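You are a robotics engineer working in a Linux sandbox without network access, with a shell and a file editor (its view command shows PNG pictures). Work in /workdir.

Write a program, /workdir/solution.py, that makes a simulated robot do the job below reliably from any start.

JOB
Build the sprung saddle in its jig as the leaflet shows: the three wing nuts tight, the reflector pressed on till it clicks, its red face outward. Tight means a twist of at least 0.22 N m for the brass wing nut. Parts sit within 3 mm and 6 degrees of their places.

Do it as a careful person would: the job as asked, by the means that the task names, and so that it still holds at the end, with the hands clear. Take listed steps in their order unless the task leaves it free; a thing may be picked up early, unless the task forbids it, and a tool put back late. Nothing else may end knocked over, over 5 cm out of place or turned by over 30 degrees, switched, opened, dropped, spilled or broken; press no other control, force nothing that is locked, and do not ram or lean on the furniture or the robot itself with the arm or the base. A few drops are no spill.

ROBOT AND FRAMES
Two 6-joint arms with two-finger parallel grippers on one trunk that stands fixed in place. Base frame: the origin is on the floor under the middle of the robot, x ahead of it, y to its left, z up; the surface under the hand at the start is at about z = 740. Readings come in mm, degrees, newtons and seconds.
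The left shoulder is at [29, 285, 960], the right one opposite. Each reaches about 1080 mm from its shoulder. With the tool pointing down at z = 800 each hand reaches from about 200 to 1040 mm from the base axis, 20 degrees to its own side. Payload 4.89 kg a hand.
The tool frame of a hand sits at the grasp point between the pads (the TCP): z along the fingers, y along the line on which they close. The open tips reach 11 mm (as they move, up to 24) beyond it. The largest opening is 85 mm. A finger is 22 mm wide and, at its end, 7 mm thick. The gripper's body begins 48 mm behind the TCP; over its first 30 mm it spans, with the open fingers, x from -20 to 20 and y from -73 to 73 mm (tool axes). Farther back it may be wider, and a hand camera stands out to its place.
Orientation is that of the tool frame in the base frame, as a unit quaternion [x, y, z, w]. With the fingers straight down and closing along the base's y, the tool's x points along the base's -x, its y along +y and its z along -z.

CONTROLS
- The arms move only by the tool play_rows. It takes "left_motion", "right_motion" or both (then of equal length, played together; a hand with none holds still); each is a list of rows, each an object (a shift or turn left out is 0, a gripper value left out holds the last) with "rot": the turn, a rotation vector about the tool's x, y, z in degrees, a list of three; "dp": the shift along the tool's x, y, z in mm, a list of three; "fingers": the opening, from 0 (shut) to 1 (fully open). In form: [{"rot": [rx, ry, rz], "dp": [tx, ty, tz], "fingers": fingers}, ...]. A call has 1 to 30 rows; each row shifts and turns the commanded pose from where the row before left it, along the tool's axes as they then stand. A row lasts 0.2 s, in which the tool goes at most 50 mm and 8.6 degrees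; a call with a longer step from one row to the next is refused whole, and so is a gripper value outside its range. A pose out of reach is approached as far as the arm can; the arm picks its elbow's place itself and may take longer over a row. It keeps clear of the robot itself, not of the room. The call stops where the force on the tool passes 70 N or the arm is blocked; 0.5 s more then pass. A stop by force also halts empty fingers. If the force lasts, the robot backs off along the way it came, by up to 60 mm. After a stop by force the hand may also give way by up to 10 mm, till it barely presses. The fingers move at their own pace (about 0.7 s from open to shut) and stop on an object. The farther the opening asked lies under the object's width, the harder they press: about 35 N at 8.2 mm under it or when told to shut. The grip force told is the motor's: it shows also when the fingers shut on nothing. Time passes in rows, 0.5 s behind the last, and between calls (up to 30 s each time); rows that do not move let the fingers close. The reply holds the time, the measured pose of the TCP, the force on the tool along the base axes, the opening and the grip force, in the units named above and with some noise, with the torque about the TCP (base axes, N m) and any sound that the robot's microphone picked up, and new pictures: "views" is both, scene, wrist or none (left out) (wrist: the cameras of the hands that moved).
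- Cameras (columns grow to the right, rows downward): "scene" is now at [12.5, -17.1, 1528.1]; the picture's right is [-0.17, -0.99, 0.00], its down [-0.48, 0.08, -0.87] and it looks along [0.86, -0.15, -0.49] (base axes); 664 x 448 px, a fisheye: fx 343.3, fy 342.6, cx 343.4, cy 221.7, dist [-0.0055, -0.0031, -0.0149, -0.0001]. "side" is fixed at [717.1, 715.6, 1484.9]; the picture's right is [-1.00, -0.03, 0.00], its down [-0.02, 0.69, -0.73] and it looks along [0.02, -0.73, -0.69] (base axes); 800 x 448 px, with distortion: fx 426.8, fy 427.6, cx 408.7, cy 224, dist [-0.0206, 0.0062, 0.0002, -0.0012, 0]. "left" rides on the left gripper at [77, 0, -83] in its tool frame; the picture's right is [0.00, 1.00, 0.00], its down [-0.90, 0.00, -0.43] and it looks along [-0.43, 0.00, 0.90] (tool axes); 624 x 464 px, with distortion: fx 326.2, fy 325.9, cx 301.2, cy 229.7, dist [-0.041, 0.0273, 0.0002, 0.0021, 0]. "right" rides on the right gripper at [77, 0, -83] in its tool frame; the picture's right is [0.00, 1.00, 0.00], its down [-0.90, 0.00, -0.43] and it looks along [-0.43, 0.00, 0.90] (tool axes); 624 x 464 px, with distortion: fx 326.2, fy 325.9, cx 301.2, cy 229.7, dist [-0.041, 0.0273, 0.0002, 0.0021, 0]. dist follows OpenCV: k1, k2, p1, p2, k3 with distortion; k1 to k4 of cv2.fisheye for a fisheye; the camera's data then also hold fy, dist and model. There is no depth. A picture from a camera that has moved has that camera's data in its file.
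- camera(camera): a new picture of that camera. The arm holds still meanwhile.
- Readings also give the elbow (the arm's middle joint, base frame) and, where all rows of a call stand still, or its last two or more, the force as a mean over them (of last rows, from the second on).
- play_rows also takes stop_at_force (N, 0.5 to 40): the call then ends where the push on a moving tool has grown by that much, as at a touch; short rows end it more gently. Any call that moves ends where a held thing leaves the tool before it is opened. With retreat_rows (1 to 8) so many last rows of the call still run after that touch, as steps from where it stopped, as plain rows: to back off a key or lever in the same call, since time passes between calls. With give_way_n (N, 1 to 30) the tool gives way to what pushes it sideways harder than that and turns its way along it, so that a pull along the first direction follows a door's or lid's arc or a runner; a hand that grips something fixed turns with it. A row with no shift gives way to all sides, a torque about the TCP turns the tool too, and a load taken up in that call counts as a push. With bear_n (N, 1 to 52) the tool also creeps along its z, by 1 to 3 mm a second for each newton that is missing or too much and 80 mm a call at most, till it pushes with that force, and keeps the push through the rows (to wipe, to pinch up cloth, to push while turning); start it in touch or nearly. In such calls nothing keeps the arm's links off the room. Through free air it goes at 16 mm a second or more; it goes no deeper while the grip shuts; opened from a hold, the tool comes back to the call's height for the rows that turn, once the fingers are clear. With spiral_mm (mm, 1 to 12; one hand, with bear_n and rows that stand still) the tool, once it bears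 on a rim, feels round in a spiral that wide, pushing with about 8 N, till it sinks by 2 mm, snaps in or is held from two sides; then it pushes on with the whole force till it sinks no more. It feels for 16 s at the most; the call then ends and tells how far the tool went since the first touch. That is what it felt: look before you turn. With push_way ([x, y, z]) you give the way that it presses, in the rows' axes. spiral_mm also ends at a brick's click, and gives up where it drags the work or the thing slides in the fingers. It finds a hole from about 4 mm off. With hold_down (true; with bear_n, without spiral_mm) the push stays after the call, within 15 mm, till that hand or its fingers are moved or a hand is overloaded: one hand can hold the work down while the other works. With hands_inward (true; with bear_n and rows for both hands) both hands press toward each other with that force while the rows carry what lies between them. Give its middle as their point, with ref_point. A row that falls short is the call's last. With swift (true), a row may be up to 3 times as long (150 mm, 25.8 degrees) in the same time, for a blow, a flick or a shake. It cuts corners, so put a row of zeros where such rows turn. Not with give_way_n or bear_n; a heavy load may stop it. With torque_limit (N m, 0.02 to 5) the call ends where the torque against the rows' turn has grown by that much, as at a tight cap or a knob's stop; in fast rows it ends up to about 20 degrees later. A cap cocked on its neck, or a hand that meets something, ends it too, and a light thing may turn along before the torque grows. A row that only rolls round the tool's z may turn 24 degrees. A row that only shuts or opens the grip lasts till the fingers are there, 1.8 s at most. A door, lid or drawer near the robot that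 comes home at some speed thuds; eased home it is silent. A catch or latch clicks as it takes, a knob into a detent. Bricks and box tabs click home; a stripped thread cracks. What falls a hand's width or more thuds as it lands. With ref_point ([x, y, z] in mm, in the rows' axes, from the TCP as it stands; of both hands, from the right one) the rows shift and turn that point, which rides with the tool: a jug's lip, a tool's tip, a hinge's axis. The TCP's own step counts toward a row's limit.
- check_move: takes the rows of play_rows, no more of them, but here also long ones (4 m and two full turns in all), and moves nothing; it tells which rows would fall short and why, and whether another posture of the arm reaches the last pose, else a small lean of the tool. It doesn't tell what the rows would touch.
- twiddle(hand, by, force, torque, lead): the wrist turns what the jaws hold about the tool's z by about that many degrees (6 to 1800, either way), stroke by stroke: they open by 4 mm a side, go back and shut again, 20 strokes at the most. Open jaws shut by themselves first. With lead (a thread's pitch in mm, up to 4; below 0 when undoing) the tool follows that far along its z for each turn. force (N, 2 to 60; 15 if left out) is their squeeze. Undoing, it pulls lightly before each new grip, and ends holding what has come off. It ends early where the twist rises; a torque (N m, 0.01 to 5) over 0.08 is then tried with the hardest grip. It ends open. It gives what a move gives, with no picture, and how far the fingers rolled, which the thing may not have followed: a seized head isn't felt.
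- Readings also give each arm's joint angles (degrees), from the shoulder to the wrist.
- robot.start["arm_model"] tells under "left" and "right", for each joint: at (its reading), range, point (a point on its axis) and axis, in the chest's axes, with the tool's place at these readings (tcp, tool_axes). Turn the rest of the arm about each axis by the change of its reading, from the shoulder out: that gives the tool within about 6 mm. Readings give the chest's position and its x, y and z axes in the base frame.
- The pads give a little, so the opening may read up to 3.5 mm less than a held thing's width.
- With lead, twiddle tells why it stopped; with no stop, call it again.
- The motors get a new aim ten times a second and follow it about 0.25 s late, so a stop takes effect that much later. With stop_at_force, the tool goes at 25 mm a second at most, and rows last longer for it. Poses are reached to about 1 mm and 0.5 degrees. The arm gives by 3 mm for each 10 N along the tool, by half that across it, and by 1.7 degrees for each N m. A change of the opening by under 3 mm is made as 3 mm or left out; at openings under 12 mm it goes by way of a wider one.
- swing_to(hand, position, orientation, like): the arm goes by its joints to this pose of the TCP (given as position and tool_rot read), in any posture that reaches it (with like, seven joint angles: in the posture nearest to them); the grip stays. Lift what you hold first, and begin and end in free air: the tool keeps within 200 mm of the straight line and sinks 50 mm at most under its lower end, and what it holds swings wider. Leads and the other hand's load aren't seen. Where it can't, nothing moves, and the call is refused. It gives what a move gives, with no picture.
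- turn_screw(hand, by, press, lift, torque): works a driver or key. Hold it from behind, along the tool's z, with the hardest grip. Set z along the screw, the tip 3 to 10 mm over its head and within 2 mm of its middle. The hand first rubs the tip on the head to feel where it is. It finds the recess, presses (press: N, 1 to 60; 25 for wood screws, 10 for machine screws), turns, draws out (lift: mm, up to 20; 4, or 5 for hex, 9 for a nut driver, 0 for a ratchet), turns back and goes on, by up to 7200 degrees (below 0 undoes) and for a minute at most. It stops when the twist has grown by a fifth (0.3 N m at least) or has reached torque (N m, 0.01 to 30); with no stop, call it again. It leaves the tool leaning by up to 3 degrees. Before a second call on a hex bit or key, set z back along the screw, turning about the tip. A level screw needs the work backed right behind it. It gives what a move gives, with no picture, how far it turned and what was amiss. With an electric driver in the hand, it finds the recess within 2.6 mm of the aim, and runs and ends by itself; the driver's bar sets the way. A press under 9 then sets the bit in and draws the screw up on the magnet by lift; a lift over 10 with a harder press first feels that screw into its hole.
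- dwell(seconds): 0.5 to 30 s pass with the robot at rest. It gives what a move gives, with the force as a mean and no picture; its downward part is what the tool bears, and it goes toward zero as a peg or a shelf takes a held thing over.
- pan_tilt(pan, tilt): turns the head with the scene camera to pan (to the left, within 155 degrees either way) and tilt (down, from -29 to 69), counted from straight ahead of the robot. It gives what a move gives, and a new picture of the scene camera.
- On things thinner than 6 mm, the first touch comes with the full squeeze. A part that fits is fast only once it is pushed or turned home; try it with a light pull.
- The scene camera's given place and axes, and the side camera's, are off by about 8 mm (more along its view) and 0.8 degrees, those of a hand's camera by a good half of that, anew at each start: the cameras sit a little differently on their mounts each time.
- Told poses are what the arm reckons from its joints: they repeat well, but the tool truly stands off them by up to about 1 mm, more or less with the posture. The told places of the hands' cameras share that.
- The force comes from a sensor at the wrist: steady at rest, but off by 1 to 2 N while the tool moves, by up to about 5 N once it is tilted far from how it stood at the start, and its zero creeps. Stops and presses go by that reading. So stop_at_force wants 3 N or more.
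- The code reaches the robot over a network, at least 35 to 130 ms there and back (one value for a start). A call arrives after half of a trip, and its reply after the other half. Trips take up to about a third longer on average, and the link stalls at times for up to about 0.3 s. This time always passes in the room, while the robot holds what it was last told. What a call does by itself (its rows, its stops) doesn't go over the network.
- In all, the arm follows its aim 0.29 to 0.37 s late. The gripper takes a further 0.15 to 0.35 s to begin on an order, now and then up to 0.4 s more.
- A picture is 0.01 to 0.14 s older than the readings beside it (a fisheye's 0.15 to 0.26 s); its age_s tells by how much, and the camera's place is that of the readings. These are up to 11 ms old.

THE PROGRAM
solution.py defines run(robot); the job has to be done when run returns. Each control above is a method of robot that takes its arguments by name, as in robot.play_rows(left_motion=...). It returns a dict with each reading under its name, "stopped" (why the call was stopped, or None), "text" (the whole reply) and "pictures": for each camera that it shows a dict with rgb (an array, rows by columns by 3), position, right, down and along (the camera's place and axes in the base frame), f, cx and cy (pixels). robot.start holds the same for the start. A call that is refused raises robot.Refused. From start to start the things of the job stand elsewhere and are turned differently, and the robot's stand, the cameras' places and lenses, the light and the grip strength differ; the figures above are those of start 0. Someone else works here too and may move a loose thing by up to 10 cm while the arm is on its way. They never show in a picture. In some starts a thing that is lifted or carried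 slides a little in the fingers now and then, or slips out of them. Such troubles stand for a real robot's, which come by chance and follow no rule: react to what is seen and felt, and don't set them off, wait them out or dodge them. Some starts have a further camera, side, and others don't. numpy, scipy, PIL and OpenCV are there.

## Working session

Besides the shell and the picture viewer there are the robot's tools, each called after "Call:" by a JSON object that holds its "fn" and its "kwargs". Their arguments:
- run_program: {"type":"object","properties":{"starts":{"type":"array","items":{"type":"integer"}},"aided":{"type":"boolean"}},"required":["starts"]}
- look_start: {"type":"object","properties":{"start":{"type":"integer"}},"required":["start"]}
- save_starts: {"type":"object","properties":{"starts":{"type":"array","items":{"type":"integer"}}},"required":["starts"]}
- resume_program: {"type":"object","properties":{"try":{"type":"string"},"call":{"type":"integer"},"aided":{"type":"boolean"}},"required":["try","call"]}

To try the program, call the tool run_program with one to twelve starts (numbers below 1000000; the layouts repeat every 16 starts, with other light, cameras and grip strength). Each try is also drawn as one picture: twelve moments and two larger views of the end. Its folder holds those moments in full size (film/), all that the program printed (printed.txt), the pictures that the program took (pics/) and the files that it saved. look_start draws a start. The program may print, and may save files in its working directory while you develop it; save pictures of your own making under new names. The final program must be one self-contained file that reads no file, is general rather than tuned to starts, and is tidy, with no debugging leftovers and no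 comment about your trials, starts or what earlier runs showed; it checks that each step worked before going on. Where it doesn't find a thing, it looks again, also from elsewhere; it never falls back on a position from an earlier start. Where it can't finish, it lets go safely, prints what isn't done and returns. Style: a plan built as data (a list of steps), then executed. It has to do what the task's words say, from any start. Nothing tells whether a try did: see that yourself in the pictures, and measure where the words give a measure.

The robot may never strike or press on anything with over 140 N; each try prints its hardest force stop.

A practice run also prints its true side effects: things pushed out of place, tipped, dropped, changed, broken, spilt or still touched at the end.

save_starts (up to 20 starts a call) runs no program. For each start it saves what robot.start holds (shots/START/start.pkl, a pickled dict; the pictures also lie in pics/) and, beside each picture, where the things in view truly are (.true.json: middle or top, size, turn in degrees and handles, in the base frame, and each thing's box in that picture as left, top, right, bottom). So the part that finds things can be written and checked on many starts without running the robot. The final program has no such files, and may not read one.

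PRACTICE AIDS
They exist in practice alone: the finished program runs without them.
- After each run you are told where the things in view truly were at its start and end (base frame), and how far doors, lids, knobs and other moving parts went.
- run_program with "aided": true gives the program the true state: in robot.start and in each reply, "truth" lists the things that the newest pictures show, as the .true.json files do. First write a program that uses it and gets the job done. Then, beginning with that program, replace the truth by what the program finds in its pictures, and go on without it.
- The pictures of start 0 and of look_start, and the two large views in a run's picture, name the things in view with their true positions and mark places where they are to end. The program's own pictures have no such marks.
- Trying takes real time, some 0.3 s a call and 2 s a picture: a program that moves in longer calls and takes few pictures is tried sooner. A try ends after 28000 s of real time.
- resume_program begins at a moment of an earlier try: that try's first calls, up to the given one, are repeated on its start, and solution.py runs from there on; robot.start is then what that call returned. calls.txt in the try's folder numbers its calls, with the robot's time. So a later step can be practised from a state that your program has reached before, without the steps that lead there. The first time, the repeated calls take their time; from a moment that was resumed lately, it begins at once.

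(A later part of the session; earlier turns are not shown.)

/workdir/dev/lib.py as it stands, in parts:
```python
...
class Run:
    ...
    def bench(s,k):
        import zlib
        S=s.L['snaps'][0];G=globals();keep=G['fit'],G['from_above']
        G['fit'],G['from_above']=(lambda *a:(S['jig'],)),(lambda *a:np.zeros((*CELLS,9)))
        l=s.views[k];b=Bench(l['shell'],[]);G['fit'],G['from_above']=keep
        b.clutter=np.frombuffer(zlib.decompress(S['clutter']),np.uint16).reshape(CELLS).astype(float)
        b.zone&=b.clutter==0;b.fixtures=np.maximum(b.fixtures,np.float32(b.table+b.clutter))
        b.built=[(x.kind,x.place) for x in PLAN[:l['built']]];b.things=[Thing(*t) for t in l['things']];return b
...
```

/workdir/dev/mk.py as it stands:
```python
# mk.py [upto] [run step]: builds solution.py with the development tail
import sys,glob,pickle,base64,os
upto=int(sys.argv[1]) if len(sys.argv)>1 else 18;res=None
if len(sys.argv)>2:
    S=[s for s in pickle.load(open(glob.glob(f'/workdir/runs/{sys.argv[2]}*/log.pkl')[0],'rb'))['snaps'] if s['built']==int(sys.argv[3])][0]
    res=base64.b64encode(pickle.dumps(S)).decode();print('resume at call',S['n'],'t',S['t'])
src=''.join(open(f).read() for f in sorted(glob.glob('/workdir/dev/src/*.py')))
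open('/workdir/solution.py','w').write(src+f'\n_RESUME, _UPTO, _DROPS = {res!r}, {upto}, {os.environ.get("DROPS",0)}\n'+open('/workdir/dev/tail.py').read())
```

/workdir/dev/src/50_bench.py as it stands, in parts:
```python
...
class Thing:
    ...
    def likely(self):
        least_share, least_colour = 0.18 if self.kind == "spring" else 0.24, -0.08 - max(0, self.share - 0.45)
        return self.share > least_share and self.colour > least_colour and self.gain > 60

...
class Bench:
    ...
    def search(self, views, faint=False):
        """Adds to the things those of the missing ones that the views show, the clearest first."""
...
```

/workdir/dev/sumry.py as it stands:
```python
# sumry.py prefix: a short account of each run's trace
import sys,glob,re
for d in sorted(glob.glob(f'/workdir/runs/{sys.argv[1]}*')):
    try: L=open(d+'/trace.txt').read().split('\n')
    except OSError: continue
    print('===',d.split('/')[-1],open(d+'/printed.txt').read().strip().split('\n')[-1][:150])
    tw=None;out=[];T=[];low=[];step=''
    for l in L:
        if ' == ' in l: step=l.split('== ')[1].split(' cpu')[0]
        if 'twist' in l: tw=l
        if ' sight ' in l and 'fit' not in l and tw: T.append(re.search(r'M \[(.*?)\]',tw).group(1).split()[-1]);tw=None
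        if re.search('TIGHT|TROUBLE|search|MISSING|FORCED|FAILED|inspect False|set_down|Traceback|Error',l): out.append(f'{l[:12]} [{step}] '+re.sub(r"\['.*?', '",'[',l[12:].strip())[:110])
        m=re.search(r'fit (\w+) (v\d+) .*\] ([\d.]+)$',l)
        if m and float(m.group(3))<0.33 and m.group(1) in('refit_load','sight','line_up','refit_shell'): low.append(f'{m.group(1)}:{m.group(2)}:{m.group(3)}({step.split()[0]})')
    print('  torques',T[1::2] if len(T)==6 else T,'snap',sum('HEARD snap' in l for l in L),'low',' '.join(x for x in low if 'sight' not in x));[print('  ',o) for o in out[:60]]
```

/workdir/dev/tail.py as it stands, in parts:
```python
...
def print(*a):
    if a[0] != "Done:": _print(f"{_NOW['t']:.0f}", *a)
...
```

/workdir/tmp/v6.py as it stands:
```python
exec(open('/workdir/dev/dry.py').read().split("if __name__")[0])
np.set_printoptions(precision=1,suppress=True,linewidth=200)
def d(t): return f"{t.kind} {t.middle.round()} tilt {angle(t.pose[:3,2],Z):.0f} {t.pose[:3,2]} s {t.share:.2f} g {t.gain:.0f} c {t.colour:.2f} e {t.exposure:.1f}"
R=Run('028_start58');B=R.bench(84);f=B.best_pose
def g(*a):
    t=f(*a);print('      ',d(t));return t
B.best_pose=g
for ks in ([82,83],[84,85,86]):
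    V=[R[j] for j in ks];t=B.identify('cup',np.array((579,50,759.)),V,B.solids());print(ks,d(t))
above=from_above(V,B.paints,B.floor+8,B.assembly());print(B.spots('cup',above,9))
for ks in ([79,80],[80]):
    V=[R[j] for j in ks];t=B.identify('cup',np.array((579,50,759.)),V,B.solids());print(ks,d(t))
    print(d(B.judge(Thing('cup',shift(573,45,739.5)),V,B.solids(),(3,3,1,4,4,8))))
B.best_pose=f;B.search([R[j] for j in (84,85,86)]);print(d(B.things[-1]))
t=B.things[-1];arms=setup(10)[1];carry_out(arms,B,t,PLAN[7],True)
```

```bash
cd /workdir; sed -i 's/-0.08 - max(0, self.share - 0.45)/-0.08 - 2 * max(0, self.share - 0.45)/' dev/src/50_bench.py; python tmp/v6.py | tail -3; python dev/mk.py
```

```text
reflector [702. 245. 757.] tilt 90 [0.1 1.  0. ] s 0.00 g 0 c 0.00 e 0.0
  cup on the rear left stud      [702. 245. 757.] tilt  90 left  pick  20 w 43.0 lean 50 yaw   84 gap 18 | SET  12 lean 40 yaw  -30 spare 0 tilt 0 0.7s
  cup on the rear left stud      [581.  51. 754.] tilt   0 left  pick   4 w 16.0 lean  0 yaw   60 gap 18 | put   0 lean  0 yaw  -15 spare 0 tilt 0 0.1s
```

Call:
{"fn": "run_program", "kwargs": {"starts": [57,58,59,60,61,63], "aided": true}}

```text
start 57: the program ran to its end; ended at 1081 s after 420 calls; force stops 0; side effects: none; picture: runs/029_start57/film.png
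truly, at the start (base frame, mm): rubber spring seat middle [731.0, -413.0, 752.0], turned -13.0 degrees; coil spring middle [886.0, -166.0, 773.0], turned 86.0 degrees; spring cup middle [831.0, -218.0, 755.0], turned 79.0 degrees; rubber spring seat middle [692.0, -270.0, 755.0], turned 24.0 degrees; coil spring middle [804.0, -446.0, 757.0], turned 174.0 degrees; spring cup middle [871.0, -326.0, 755.0], turned -42.0 degrees; cream rubber buffer middle [726.0, 169.0, 754.0], turned -19.0 degrees; cream rubber buffer middle [514.0, 225.0, 745.0], turned 69.0 degrees; cream rubber buffer middle [788.0, 185.0, 754.0], turned -90.0 degrees; cream rubber buffer middle [784.0, 234.0, 754.0], turned -160.0 degrees; brass nose spacer middle [788.0, 347.0, 776.0], turned 52.0 degrees; black saddle frame middle [902.0, 279.0, 766.0], turned -90.0 degrees; seat post middle [735.0, 355.0, 801.0], turned -90.0 degrees; red post collar middle [601.0, 202.0, 747.0], turned -92.0 degrees; brass wing nut middle [756.0, -191.0, 760.0], turned -4.0 degrees; brass wing nut middle [969.0, -413.0, 754.0], turned -116.0 degrees
truly, at the end (base frame, mm): rubber spring seat middle [874.0, -58.0, 758.0], turned 89.0 degrees; coil spring middle [875.0, -58.0, 784.0], turned 89.0 degrees; spring cup middle [785.0, -58.0, 810.0], turned 92.0 degrees; rubber spring seat middle [785.0, -57.0, 758.0], turned 37.0 degrees; coil spring middle [785.0, -57.0, 784.0], turned 149.0 degrees; spring cup middle [875.0, -58.0, 810.0], turned -30.0 degrees; cream rubber buffer middle [784.0, -58.0, 824.0], turned -34.0 degrees; cream rubber buffer middle [830.0, 90.0, 825.0], turned 66.0 degrees; cream rubber buffer middle [831.0, 90.0, 757.0], turned -85.0 degrees; cream rubber buffer middle [874.0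, -59.0, 824.0], turned 168.0 degrees; brass nose spacer middle [831.0, 91.0, 789.0], turned 34.0 degrees; black saddle frame middle [830.0, -4.0, 833.0], turned -90.0 degrees; seat post middle [830.0, 3.0, 872.0], turned -108.0 degrees; red post collar middle [830.0, 3.0, 857.0], turned -89.0 degrees; brass wing nut middle [831.0, 90.0, 841.0], turned -33.0 degrees; brass wing nut middle [874.0, -59.0, 840.0], turned -49.0 degrees
943 Trouble: the post left the left hand
end 1080.7 built 18 pictures 109 cpu 106 real 2339 mem 452

start 58: the program ran to its end; ended at 1312 s after 495 calls; force stops 0; side effects: none; picture: runs/029_start58/film.png
truly, at the start (base frame, mm): rubber spring seat middle [760.0, -111.0, 755.0], turned 26.0 degrees; coil spring middle [950.0, -75.0, 773.0], turned -98.0 degrees; spring cup middle [820.0, -90.0, 755.0], turned -90.0 degrees; rubber spring seat middle [673.0, -145.0, 753.0], turned 1.0 degrees; coil spring middle [845.0, -348.0, 756.0], turned 176.0 degrees; spring cup middle [985.0, -170.0, 753.0], turned -68.0 degrees; cream rubber buffer middle [756.0, 286.0, 754.0], turned 81.0 degrees; cream rubber buffer middle [717.0, 390.0, 754.0], turned -113.0 degrees; cream rubber buffer middle [804.0, 309.0, 754.0], turned 44.0 degrees; cream rubber buffer middle [763.0, 378.0, 754.0], turned 18.0 degrees; brass nose spacer middle [780.0, 423.0, 776.0], turned 178.0 degrees; black saddle frame middle [902.0, 379.0, 766.0], turned -90.0 degrees; seat post middle [735.0, 455.0, 801.0], turned -90.0 degrees; red post collar middle [668.0, 547.0, 747.0], turned -109.0 degrees; brass wing nut middle [756.0, -364.0, 751.0], turned -69.0 degrees; brass wing nut middle [788.0, -231.0, 760.0], turned 52.0 degrees
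truly, at the end (base frame, mm): rubber spring seat middle [874.0, 41.0, 758.0], turned 31.0 degrees; coil spring middle [875.0, 41.0, 784.0], turned -98.0 degrees; spring cup middle [875.0, 41.0, 810.0], turned -61.0 degrees; rubber spring seat middle [784.0, 42.0, 758.0], turned -17.0 degrees; coil spring middle [784.0, 42.0, 784.0], turned 75.0 degrees; spring cup middle [784.0, 42.0, 810.0], turned -49.0 degrees; cream rubber buffer middle [831.0, 189.0, 825.0], turned 68.0 degrees; cream rubber buffer middle [874.0, 41.0, 824.0], turned -158.0 degrees; cream rubber buffer middle [832.0, 189.0, 757.0], turned 38.0 degrees; cream rubber buffer middle [785.0, 42.0, 824.0], turned 17.0 degrees; brass nose spacer middle [831.0, 189.0, 789.0], turned -180.0 degrees; black saddle frame middle [830.0, 97.0, 833.0], turned -91.0 degrees; seat post middle [830.0, 103.0, 872.0], turned -119.0 degrees; red post collar middle [829.0, 103.0, 857.0], turned -164.0 degrees; brass wing nut middle [874.0, 41.0, 840.0], turned 114.0 degrees; brass wing nut middle [784.0, 42.0, 840.0], turned 157.0 degrees
493 Trouble: the buffer left the left hand
968 Trouble: the right hand did not get where it was sent
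end 1312.1 built 18 pictures 147 cpu 144 real 2819 mem 500

start 59: the program ran to its end; ended at 1103 s after 447 calls; force stops 0; side effects: none; picture: runs/029_start59/film.png
truly, at the start (base frame, mm): rubber spring seat middle [790.0, -290.0, 755.0], turned -90.0 degrees; coil spring middle [1007.0, -226.0, 773.0], turned -73.0 degrees; spring cup middle [883.0, -287.0, 755.0], turned 129.0 degrees; rubber spring seat middle [719.0, -453.0, 752.0], turned -69.0 degrees; coil spring middle [1010.0, -484.0, 773.0], turned 103.0 degrees; spring cup middle [909.0, -369.0, 755.0], turned 0.0 degrees; cream rubber buffer middle [780.0, 85.0, 754.0], turned -90.0 degrees; cream rubber buffer middle [754.0, 187.0, 754.0], turned -12.0 degrees; cream rubber buffer middle [838.0, 85.0, 754.0], turned -90.0 degrees; cream rubber buffer middle [723.0, 90.0, 751.0], turned 19.0 degrees; brass nose spacer middle [861.0, 278.0, 776.0], turned 99.0 degrees; black saddle frame middle [952.0, 179.0, 766.0], turned -90.0 degrees; seat post middle [785.0, 255.0, 801.0], turned -90.0 degrees; red post collar middle [686.0, 337.0, 747.0], turned -159.0 degrees; brass wing nut middle [659.0, -330.0, 751.0], turned -163.0 degrees; brass wing nut middle [841.0, -477.0, 760.0], turned 1.0 degrees
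truly, at the end (base frame, mm): rubber spring seat middle [924.0, -160.0, 758.0], turned -76.0 degrees; coil spring middle [834.0, -158.0, 784.0], turned -61.0 degrees; spring cup middle [834.0, -158.0, 810.0], turned 175.0 degrees; rubber spring seat middle [834.0, -158.0, 758.0], turned -55.0 degrees; coil spring middle [925.0, -160.0, 784.0], turned 131.0 degrees; spring cup middle [924.0, -160.0, 810.0], turned 14.0 degrees; cream rubber buffer middle [834.0, -158.0, 824.0], turned -105.0 degrees; cream rubber buffer middle [881.0, -11.0, 757.0], turned -24.0 degrees; cream rubber buffer middle [882.0, -11.0, 825.0], turned -110.0 degrees; cream rubber buffer middle [923.0, -160.0, 824.0], turned 28.0 degrees; brass nose spacer middle [881.0, -11.0, 789.0], turned 71.0 degrees; black saddle frame middle [880.0, -104.0, 833.0], turned -91.0 degrees; seat post middle [881.0, -97.0, 872.0], turned -106.0 degrees; red post collar middle [880.0, -96.0, 857.0], turned 168.0 degrees; brass wing nut middle [834.0, -158.0, 840.0], turned -52.0 degrees; brass wing nut middle [923.0, -160.0, 840.0], turned 119.0 degrees
end 1102.6 built 18 pictures 112 cpu 114 real 2528 mem 454

start 60: the program ran to its end; ended at 1025 s after 397 calls; force stops 0; side effects: none; picture: runs/029_start60/film.png
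truly, at the start (base frame, mm): rubber spring seat middle [755.0, -362.0, 746.0], turned -5.0 degrees; coil spring middle [877.0, -100.0, 773.0], turned 96.0 degrees; spring cup middle [947.0, -75.0, 755.0], turned -161.0 degrees; rubber spring seat middle [652.0, -133.0, 746.0], turned 61.0 degrees; coil spring middle [948.0, -162.0, 773.0], turned 73.0 degrees; spring cup middle [871.0, -262.0, 755.0], turned -8.0 degrees; cream rubber buffer middle [708.0, 290.0, 754.0], turned 139.0 degrees; cream rubber buffer middle [555.0, 343.0, 745.0], turned -62.0 degrees; cream rubber buffer middle [787.0, 324.0, 754.0], turned -44.0 degrees; cream rubber buffer middle [694.0, 246.0, 754.0], turned -72.0 degrees; brass nose spacer middle [780.0, 457.0, 776.0], turned -78.0 degrees; black saddle frame middle [900.0, 432.0, 766.0], turned -89.0 degrees; seat post middle [735.0, 455.0, 801.0], turned -90.0 degrees; red post collar middle [698.0, 400.0, 756.0], turned -14.0 degrees; brass wing nut middle [694.0, -276.0, 760.0], turned -131.0 degrees; brass wing nut middle [797.0, -218.0, 760.0], turned -107.0 degrees
truly, at the end (base frame, mm): rubber spring seat middle [785.0, 43.0, 758.0], turned 86.0 degrees; coil spring middle [875.0, 40.0, 784.0], turned 112.0 degrees; spring cup middle [875.0, 41.0, 810.0], turned -159.0 degrees; rubber spring seat middle [875.0, 41.0, 758.0], turned 59.0 degrees; coil spring middle [784.0, 42.0, 784.0], turned 103.0 degrees; spring cup middle [785.0, 42.0, 810.0], turned 6.0 degrees; cream rubber buffer middle [784.0, 42.0, 824.0], turned 124.0 degrees; cream rubber buffer middle [875.0, 41.0, 824.0], turned -109.0 degrees; cream rubber buffer middle [831.0, 189.0, 757.0], turned -42.0 degrees; cream rubber buffer middle [831.0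, 189.0, 825.0], turned -105.0 degrees; brass nose spacer middle [832.0, 189.0, 789.0], turned -87.0 degrees; black saddle frame middle [831.0, 96.0, 833.0], turned -91.0 degrees; seat post middle [831.0, 103.0, 872.0], turned -120.0 degrees; red post collar middle [831.0, 103.0, 857.0], turned -49.0 degrees; brass wing nut middle [784.0, 42.0, 840.0], turned -40.0 degrees; brass wing nut middle [831.0, 189.0, 841.0], turned 5.0 degrees
end 1024.8 built 18 pictures 99 cpu 93 real 2442 mem 453

start 61: the program ran to its end; ended at 1127 s after 433 calls; force stops 0; side effects: none; picture: runs/029_start61/film.png
truly, at the start (base frame, mm): rubber spring seat middle [756.0, -387.0, 755.0], turned 100.0 degrees; coil spring middle [872.0, -222.0, 773.0], turned -26.0 degrees; spring cup middle [809.0, -253.0, 755.0], turned 106.0 degrees; rubber spring seat middle [690.0, -264.0, 755.0], turned 52.0 degrees; coil spring middle [931.0, -316.0, 773.0], turned 145.0 degrees; spring cup middle [820.0, -315.0, 755.0], turned -90.0 degrees; cream rubber buffer middle [990.0, 234.0, 750.0], turned -94.0 degrees; cream rubber buffer middle [692.0, 194.0, 754.0], turned -150.0 degrees; cream rubber buffer middle [786.0, 149.0, 754.0], turned -168.0 degrees; cream rubber buffer middle [811.0, 359.0, 750.0], turned -115.0 degrees; brass nose spacer middle [797.0, 265.0, 776.0], turned 79.0 degrees; black saddle frame middle [902.0, 229.0, 766.0], turned -90.0 degrees; seat post middle [735.0, 305.0, 801.0], turned -90.0 degrees; red post collar middle [685.0, 277.0, 756.0], turned -33.0 degrees; brass wing nut middle [603.0, -335.0, 751.0], turned -116.0 degrees; brass wing nut middle [948.0, -449.0, 760.0], turned 148.0 degrees
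truly, at the end (base frame, mm): rubber spring seat middle [784.0, -108.0, 758.0], turned 117.0 degrees; coil spring middle [785.0, -108.0, 784.0], turned -12.0 degrees; spring cup middle [874.0, -110.0, 810.0], turned 119.0 degrees; rubber spring seat middle [874.0, -110.0, 758.0], turned 63.0 degrees; coil spring middle [875.0, -111.0, 784.0], turned 69.0 degrees; spring cup middle [784.0, -108.0, 810.0], turned -62.0 degrees; cream rubber buffer middle [874.0, -110.0, 824.0], turned -127.0 degrees; cream rubber buffer middle [831.0, 39.0, 825.0], turned -155.0 degrees; cream rubber buffer middle [832.0, 40.0, 757.0], turned -165.0 degrees; cream rubber buffer middle [784.0, -108.0, 824.0], turned 125.0 degrees; brass nose spacer middle [831.0, 38.0, 789.0], turned 51.0 degrees; black saddle frame middle [830.0, -54.0, 833.0], turned -91.0 degrees; seat post middle [830.0, -47.0, 872.0], turned -121.0 degrees; red post collar middle [830.0, -47.0, 857.0], turned -52.0 degrees; brass wing nut middle [784.0, -108.0, 840.0], turned -53.0 degrees; brass wing nut middle [832.0, 39.0, 841.0], turned 169.0 degrees
end 1126.7 built 18 pictures 114 cpu 106 real 2528 mem 456

start 63: the program ran to its end; ended at 1041 s after 405 calls; force stops 0; side effects: none; picture: runs/029_start63/film.png
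truly, at the start (base frame, mm): rubber spring seat middle [723.0, -370.0, 746.0], turned -10.0 degrees; coil spring middle [945.0, -70.0, 773.0], turned -97.0 degrees; spring cup middle [830.0, -74.0, 755.0], turned -121.0 degrees; rubber spring seat middle [611.0, -85.0, 746.0], turned 160.0 degrees; coil spring middle [874.0, -296.0, 773.0], turned -93.0 degrees; spring cup middle [875.0, -161.0, 755.0], turned 177.0 degrees; cream rubber buffer middle [730.0, 285.0, 754.0], turned -90.0 degrees; cream rubber buffer middle [597.0, 312.0, 745.0], turned 153.0 degrees; cream rubber buffer middle [774.0, 299.0, 754.0], turned -112.0 degrees; cream rubber buffer middle [791.0, 509.0, 750.0], turned 142.0 degrees; brass nose spacer middle [775.0, 434.0, 776.0], turned -15.0 degrees; black saddle frame middle [959.0, 434.0, 766.0], turned 153.0 degrees; seat post middle [735.0, 455.0, 801.0], turned -90.0 degrees; red post collar middle [601.0, 370.0, 747.0], turned 52.0 degrees; brass wing nut middle [708.0, -207.0, 760.0], turned 124.0 degrees; brass wing nut middle [968.0, -192.0, 760.0], turned -128.0 degrees
truly, at the end (base frame, mm): rubber spring seat middle [784.0, 43.0, 758.0], turned 50.0 degrees; coil spring middle [874.0, 41.0, 784.0], turned -96.0 degrees; spring cup middle [874.0, 42.0, 810.0], turned -90.0 degrees; rubber spring seat middle [874.0, 41.0, 758.0], turned 177.0 degrees; coil spring middle [785.0, 43.0, 784.0], turned -79.0 degrees; spring cup middle [784.0, 43.0, 810.0], turned -168.0 degrees; cream rubber buffer middle [784.0, 43.0, 824.0], turned -105.0 degrees; cream rubber buffer middle [831.0, 190.0, 757.0], turned 146.0 degrees; cream rubber buffer middle [831.0, 190.0, 825.0], turned -113.0 degrees; cream rubber buffer middle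 [874.0, 41.0, 824.0], turned 35.0 degrees; brass nose spacer middle [831.0, 191.0, 789.0], turned -2.0 degrees; black saddle frame middle [830.0, 97.0, 833.0], turned -91.0 degrees; seat post middle [830.0, 104.0, 872.0], turned -121.0 degrees; red post collar middle [830.0, 104.0, 857.0], turned 35.0 degrees; brass wing nut middle [831.0, 190.0, 841.0], turned -171.0 degrees; brass wing nut middle [874.0, 41.0, 840.0], turned -50.0 degrees
end 1041.2 built 18 pictures 107 cpu 103 real 2301 mem 462
```

```bash
cd /workdir; python dev/sumry.py 029 | cut -c1-170; awk '($1>=925 && $1<=1060)' runs/029_start58/trace.txt | grep -v 'fit [ris]e\|twist' | cut -c1-190 | head -50; cat >> tmp/v6.py <<'E'
print('--');B=R.bench(84);f2=B.identify
def g2(kind,spot,*a):
    t=f2(kind,spot,*a);print(spot,d(t),t.likely);return t
B.identify=g2;B.search([R[j] for j in (84,85,86)])
E
python tmp/v6.py | sed -n '/^--/,$p'
```

```text
=== 029_start57 end 1080.7 built 18 pictures 109 cpu 106 real 2339 mem 452
  torques ['0.53', '0.56', '0.55'] snap 1 low 
     56.0 c22   [] search 20 {} left {} ['spring [ 801.2 -447.7  755.8] tilt 86 0.27 293']
    261.2 c87   [spring on the rear left stud] set_down
    942.9 c355  [post in the socket] TROUBLE the post left the left hand
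    950.9 c359  [post in the socket] MISSING {'post': 1}
    958.3 c362  [post in the socket] search 3 {} left {} ['post [734.6 354.2 801. ] tilt 0 0.60 1518']
=== 029_start58 end 1312.1 built 18 pictures 147 cpu 144 real 2819 mem 500
  torques ['1.28', '0.52', '0.51'] snap 1 low refit_load:v74:0.32(cup) refit_load:v118:0.27(nut)
     54.1 c22   [] search 20 {} left {'spring': 1} ['reflector [702.  245.1 757. ] tilt 90 0.60 1589']
     54.1 c22   [buffer on the nose stud] MISSING {'spring': 1}
     94.7 c26   [buffer on the nose stud] search 4 {} left {'spring': 1} ['reflector [702.  245.1 757. ] tilt 90 0.60 1589']
    110.4 c31   [buffer on the nose stud] search 9 {} left {'spring': 1} ['reflector [702.  245.1 757. ] tilt 90 0.60 1589']
    129.4 c37   [buffer on the nose stud] search 14 {} left {'spring': 1} ['reflector [702.  245.1 757. ] tilt 90 0.60 1589']
    147.1 c42   [buffer on the nose stud] search 19 {} left {'spring': 1} ['reflector [702.  245.1 757. ] tilt 90 0.60 1589']
    166.6 c48   [buffer on the nose stud] search 24 {} left {} ['spring [ 845.2 -349.2  755.7] tilt 88 0.28 289']
    406.6 c135  [cup on the rear left stud] set_down
    493.1 c174  [buffer on the nose stud] TROUBLE the buffer left the left hand
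    499.9 c178  [buffer on the nose stud] MISSING {'buffer': 1}
    506.9 c181  [buffer on the nose stud] search 3 {} left {} ['buffer [755.9 286.8 753.5] tilt 1 0.71 879']
    596.7 c220  [nut on the nose stud] set_down
    968.0 c364  [nut on the rear right stud] TROUBLE the right hand did not get where it was sent
   1184.8 c445  [reflector on the tab] set_down
   1213.7 c456  [reflector on the tab] set_down
   1252.3 c469  [reflector on the tab] set_down
=== 029_start59 end 1102.6 built 18 pictures 112 cpu 114 real 2528 mem 454
  torques ['0.9', '0.54', '0.51'] snap 1 low 
     53.0 c22   [] search 20 {} left {} ['cup [ 882.8 -286.9  754.5] tilt 1 0.42 737']
    964.4 c390  [reflector on the tab] set_down
    997.7 c401  [reflector on the tab] set_down
   1037.0 c414  [reflector on the tab] set_down
=== 029_start60 end 1024.8 built 18 pictures 99 cpu 93 real 2442 mem 453
  torques ['0.69', '0.56', '0.54'] snap 1 low 
     55.5 c22   [] search 20 {} left {} ['spacer [780.3 457.9 776.6] tilt 1 0.60 508']
    438.2 c168  [nut on the nose stud] set_down
=== 029_start61 end 1126.7 built 18 pictures 114 cpu 106 real 2528 mem 456
  torques ['0.83', '0.55', '0.77'] snap 1 low 
     54.9 c22   [] search 20 {} left {} ['reflector [682.5  91.4 759.1] tilt 89 0.67 2013']
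     91.8 c25   [buffer on the nose stud] inspect False buffer [692.  194.5 754.7] tilt 0 [-63.  -20.5   0.7]
     91.8 c25   [buffer on the nose stud] MISSING {'buffer': 1}
     98.1 c28   [buffer on the nose stud] search 3 {} left {} ['buffer [763.1 217.6 754.5] tilt 1 0.80 1054']
   1001.3 c382  [reflector on the tab] set_down
   1030.1 c393  [reflector on the tab] set_down
   1070.7 c406  [reflector on the tab] set_down
=== 029_start63 end 1041.2 built 18 pictures 107 cpu 103 real 2301 mem 462
  torques ['0.63', '0.53', '0.57'] snap 1 low 
     53.6 c22   [] search 20 {} left {} ['spring [ 874.  -296.1  772.1] tilt 1 0.43 297']
    937.1 c359  [reflector on the tab] set_down
    965.8 c370  [reflector on the tab] set_down
 936.4 c351      fit sight v115 [-0.09  0.25 -0.41  0.48 -0.03 -2.41] 0.56
 936.4 c351   sight [-0.08  0.35 -0.41]
 936.4 c351 == nut on the rear right stud cpu 130 real 2163 mem 500
 936.4 c351   choose right nut [ 756.3 -363.3  750.4] tilt 1 cost 26 direct True lean 20 yaw -70 open 37
 942.7 c353      fit inspect v117 [ 0.41 -0.73 -0.51  1.22  0.79  0.14] 0.62
 942.7 c353      fit inspect v117 [ 0.    0.   -0.01 -0.   -0.   -0.  ] 0.59
 942.7 c353      fit inspect v117 [-0.03  0.25 -0.02  0.    0.   -0.16] 0.59
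 942.7 c353   inspect True nut [ 756.7 -363.8  750.3] tilt 0 [ 0.7  0.2 -0.7]
 942.7 c353   grip right nut [ 756.7 -363.8  750.3] tilt 0 cost 12 direct False lean 20 yaw -70 open 37 
 948.6 c355     feel short 0.0 F [-0.5  1.  -0.1] w 36.8 lean 20 at [ 755.2 -358.6  767. ]
 950.1 c356    gripped 18.8 32.5 [-0.5  1.6  0. ] [ 0.31 -0.05 -0.04]
 956.1 c357    held 18.8 32.3 [ 0.4  2.3 -1.2]
 959.1 c359     feel short 12.2 F [-1.4  0.3 -1. ] w 18.3 lean 20 at [872.2  36.9 865.2]
 964.4 c361     feel short 0.0 F [-1.6 -1.  -5.9] w 17.7 lean 20 at [870.1  45.9 862.5]
 968.0 c364   TROUBLE the right hand did not get where it was sent
 978.6 c368      fit sight v119 [ 0.02 -0.09 -0.28  0.25  0.03 -1.56] 0.59
 978.6 c368   sight [ 0.01 -0.04  6.72]
 982.0 c370     feel short 0.0 F [-0.9  0.1  0.4] w 52.5 lean 0 at [874.5  41.9 862.9]
--
[591.  57.] cup [603.  48. 745.] tilt 1 [-0.  0.  1.] s 0.05 g -607 c -0.02 e 3.0 False
[561.  49.] cup [549.  61. 745.] tilt 0 [-0. -0.  1.] s 0.04 g -572 c 0.05 e 3.0 False
[669. -61.] cup [655. -55. 747.] tilt 14 [-0.2  0.   1. ] s 0.10 g -489 c -0.03 e 3.0 False
[ 669. -115.] cup [ 660. -104.  745.] tilt 1 [0. 0. 1.] s 0.10 g -460 c -0.06 e 1.9 False
[669. 213.] cup [660. 202. 746.] tilt 1 [ 0. -0.  1.] s 0.10 g -469 c -0.07 e 1.9 False
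[671. 131.] cup [660. 120. 745.] tilt 3 [ 0. -0.  1.] s 0.11 g -488 c -0.05 e 3.0 False
[671. 165.] cup [660. 156. 745.] tilt 1 [ 0. -0.  1.] s 0.11 g -453 c -0.04 e 3.0 False
[ 669. -181.] cup [ 654. -184.  747.] tilt 14 [-0.2 -0.   1. ] s 0.11 g -451 c -0.02 e 2.0 False
[671.  49.] cup [660.  57. 745.] tilt 1 [0. 0. 1.] s 0.10 g -504 c -0.05 e 3.0 False
```

```bash
cd /workdir; python dev/sumry.py 01 021 022 028 029 2>/dev/null | grep torques | grep -o "'[0-9.]*'" | tr -d "'" | sort -n | tail -25 | tr '\n' ' '; echo; grep 'twist' runs/029_start58/trace.txt | sed -n '1,22p' | cut -c1-150 | tail -8;  grep -B1 -A1 'twist True' runs/029_start59/trace.txt runs/029_start61/trace.txt| cut -c1-170;  awk '($1>=955 && $1<=970)' runs/029_start58/trace.txt | cut -c1-170
```

```text
0.52 0.52 0.52 0.54 0.54 0.57 0.58 0.58 0.58 0.58 0.58 0.59 0.59 0.59 0.6 0.61 0.61 0.63 0.64 0.64 0.68 0.69 0.73 1.13 1.3 
 740.3 c268     twist False [829.9 190.7 854.2] F [-2.6 -0.9  0.7] M [-0.05 -0.02  0.01] w 18.8 j 34.1
 741.8 c269     twist False [830.8 191.1 854.2] F [ 1.1 -0.3  0.5] M [ 0.06 -0.03 -0.08] w 18.3 j 26.0
 743.4 c270     twist False [830.3 191.  854.2] F [ 0.1 -0.5  0.5] M [0.1  0.03 0.03] w 17.7 j 18.1
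 744.9 c271     twist False [830.1 191.1 854.2] F [-0.8  0.4  0.7] M [-0.01 -0.06  0.04] w 17.7 j 10.3
 746.4 c272     twist False [830.6 191.2 854.2] F [0.5 0.  0.4] M [-0.01  0.    0.08] w 18.0 j 2.3
 747.9 c273     twist False [830.6 191.3 854.1] F [-0.2 -0.5  1. ] M [ 0.06 -0.04  0.09] w 18.0 j -5.7
 749.5 c274     twist False [830.6 191.3 854.1] F [-0.6 -0.1  0.9] M [ 0.01 -0.1   0.11] w 18.0 j -13.8
 751.0 c275     twist False [830.6 191.4 854.1] F [ 0.1 -0.2  1. ] M [-0.01  0.    0.14] w 18.0 j -21.8
runs/029_start59/trace.txt- 544.9 c208     twist False [877.6 -10.4 854.5] F [1.6 0.8 2.9] M [-0.27 -0.09  0.06] w 17.5 j 15.0
runs/029_start59/trace.txt: 551.1 c210     twist True [877.9 -10.4 854.7] F [ 2.7  1.3 -0.3] M [-0.06  0.04 -0.04] w 17.5 j -134.5
runs/029_start59/trace.txt- 552.5 c211     twist False [877.8 -10.4 854.7] F [ 2.7  1.7 -0.9] M [-0.23 -0.04  0.05] w 17.5 j -127.0
--
runs/029_start59/trace.txt- 571.7 c224     twist False [878.9 -10.6 854.4] F [ 1.4  0.7 -0.7] M [-0.1  -0.01  0.18] w 18.0 j -23.4
runs/029_start59/trace.txt: 575.1 c226     twist True [878.6 -10.4 857.1] F [ 0.8 -0.7 -1.2] M [ 0.08  0.02 -0.03] w 18.0 j -23.3
runs/029_start59/trace.txt- 577.4 c227     twist False [878.4 -10.5 857.1] F [ 3.5  0.8 -0.5] M [-0.04 -0.01  0.29] w 18.5 j -15.5
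--
runs/029_start59/trace.txt- 694.0 c272     twist False [ 832.8 -158.4  854.1] F [ 0.   0.2 -0.5] M [-0.11  0.    0.02] w 18.8 j 14.9
runs/029_start59/trace.txt: 700.1 c274     twist True [ 832.9 -158.3  853.7] F [ 0.7  0.  -0.5] M [ 0.01  0.08 -0.11] w 18.8 j -82.2
runs/029_start59/trace.txt- 701.5 c275     twist False [ 832.9 -158.3  853.7] F [ 0.5 -0.2 -0.3] M [0.02 0.05 0.01] w 18.8 j -74.5
--
runs/029_start59/trace.txt- 720.1 c288     twist False [ 833.  -158.2  853.6] F [ 0.3  0.1 -0.5] M [-0.05  0.04  0.17] w 17.5 j 29.5
runs/029_start59/trace.txt: 725.6 c290     twist True [ 833.5 -158.5  857.6] F [ 1.4  0.3 -0.6] M [ 0.06  0.08 -0.29] w 17.5 j -149.0
runs/029_start59/trace.txt- 727.0 c291     twist False [ 833.3 -158.5  857.5] F [-0.4 -0.2 -1.1] M [ 0.06 -0.04  0.33] w 18.0 j -142.5
--
runs/029_start59/trace.txt- 846.4 c337     twist False [ 923.6 -160.   854.8] F [ 1.2 -0.1  1.6] M [ 0.    0.12 -0.02] w 18.8 j 14.8
runs/029_start59/trace.txt: 854.1 c339     twist True [ 923.1 -160.2  853.7] F [ 0.2  1.1 -0.3] M [-0.08  0.06 -0.11] w 18.8 j -17.6
runs/029_start59/trace.txt- 855.5 c340     twist False [ 923.1 -160.1  853.7] F [ 0.6  0.1 -0.1] M [0.14 0.13 0.07] w 18.8 j -10.2
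--
runs/029_start59/trace.txt- 873.9 c353     twist False [ 923.  -160.   853.4] F [0.  0.2 0.4] M [0.11 0.14 0.43] w 18.5 j 93.5
runs/029_start59/trace.txt: 879.2 c355     twist True [ 923.2 -160.2  857.4] F [ 0.3  0.3 -0.6] M [-0.09  0.08  0.03] w 18.0 j -86.0
runs/029_start59/trace.txt- 880.6 c356     twist False [ 923.2 -160.2  857.3] F [ 0.3  0.6 -0.4] M [-0.13  0.02  0.51] w 18.5 j -79.0
--
runs/029_start61/trace.txt- 552.7 c203     twist False [829.6  40.6 855.3] F [-0.2  0.  -0.4] M [0.02 0.01 0.03] w 18.9 j 14.7
runs/029_start61/trace.txt: 560.2 c205     twist True [829.9  40.8 855. ] F [ 0.4 -0.3  0.1] M [ 0.06  0.05 -0.1 ] w 18.9 j -52.8
runs/029_start61/trace.txt- 561.8 c206     twist False [829.9  40.8 855. ] F [ 0.9 -0.7 -0.5] M [0.11 0.1  0.1 ] w 18.9 j -45.2
--
runs/029_start61/trace.txt- 581.9 c219     twist False [830.4  40.5 855. ] F [ 0.  -3.2 -0.1] M [ 0.06 -0.06  0.25] w 18.1 j 58.7
runs/029_start61/trace.txt: 587.9 c221     twist True [830.2  41.1 857.7] F [ 0.3  0.3 -1. ] M [0.05 0.   0.06] w 18.1 j -120.8
runs/029_start61/trace.txt- 589.5 c222     twist False [830.8  40.8 857.6] F [ 1.5 -1.7 -0.3] M [ 0.02 -0.14  0.83] w 18.9 j -114.1
--
runs/029_start61/trace.txt- 705.8 c262     twist False [ 785.1 -107.3  856.2] F [-0.1 -1.1  0.6] M [0.1  0.02 0.04] w 18.9 j 15.1
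runs/029_start61/trace.txt: 712.5 c264     twist True [ 784.8 -107.2  856.4] F [-0.5 -0.1 -0.2] M [-0.03 -0.07 -0.1 ] w 18.9 j -59.8
runs/029_start61/trace.txt- 714.1 c265     twist False [ 784.8 -107.1  856.3] F [ 0.4 -0.8 -0.3] M [ 0.17 -0.01  0.08] w 18.9 j -52.9
--
runs/029_start61/trace.txt- 734.2 c278     twist False [ 784.8 -107.3  855.9] F [-1.1 -0.3  0.3] M [ 0.12 -0.06  0.31] w 18.1 j 50.6
runs/029_start61/trace.txt: 739.8 c280     twist True [ 784.5 -107.   859.1] F [0.3 0.1 0.3] M [ 0.04 -0.03 -0.39] w 18.1 j -127.8
runs/029_start61/trace.txt- 741.4 c281     twist False [ 784.3 -106.9  859.1] F [ 0.  -0.3  0.5] M [ 0.13 -0.2   0.34] w 18.1 j -121.6
--
runs/029_start61/trace.txt- 862.8 c326     twist False [ 874.9 -108.9  855.7] F [4.9 0.1 0.6] M [0.11 0.09 0.04] w 18.9 j 15.0
runs/029_start61/trace.txt: 870.2 c328     twist True [ 874.4 -108.9  855.7] F [0.5 0.4 1. ] M [-0.04  0.05 -0.08] w 18.4 j -42.6
runs/029_start61/trace.txt- 871.8 c329     twist False [ 874.4 -108.9  855.7] F [ 0.3 -0.4  0.7] M [0.08 0.02 0.07] w 17.6 j -36.3
--
runs/029_start61/trace.txt- 892.0 c342     twist False [ 874.4 -109.   855.5] F [ 0.6 -0.2  0. ] M [0.   0.28 0.44] w 18.4 j 66.6
runs/029_start61/trace.txt: 897.7 c344     twist True [ 874.  -108.7  858.2] F [0.5 0.3 0.4] M [ 0.06  0.07 -0.42] w 18.4 j -107.6
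runs/029_start61/trace.txt- 899.3 c345     twist False [ 874.1 -108.7  858.2] F [0.2 0.2 0.8] M [0.06 0.1  0.08] w 17.6 j -102.5
 956.1 c357      fit refit_load v118 [-0.3   1.17  0.03  0.07  0.28 -1.76] 0.27
 956.1 c357      fit refit_load v118 [-0.81 -0.03  1.03 -0.69  0.21 -1.2 ] 0.53
 956.1 c357      fit refit_load v118 [-0.81 -0.04  0.74 -0.68 -2.9  -1.09] 0.53
 956.1 c357      fit refit_load v118 [ 0.32  0.01 -0.33 -0.33  1.86 -1.02] 0.53
 956.1 c357    held 18.8 32.3 [ 0.4  2.3 -1.2]
 956.1 c357      fit refit_shell v118 [ 0.32  0.16 -0.36 -0.01 -0.01 -0.12] 0.61
 959.1 c359     feel short 12.2 F [-1.4  0.3 -1. ] w 18.3 lean 20 at [872.2  36.9 865.2]
 962.7 c360     twist False [869.7  45.6 862.5] F [-0.8  0.2  2.8] M [-0.21  0.01  0.01] w 17.7 j 70.7
 964.4 c361     feel short 0.0 F [-1.6 -1.  -5.9] w 17.7 lean 20 at [870.1  45.9 862.5]
 968.0 c364   TROUBLE the right hand did not get where it was sent
```

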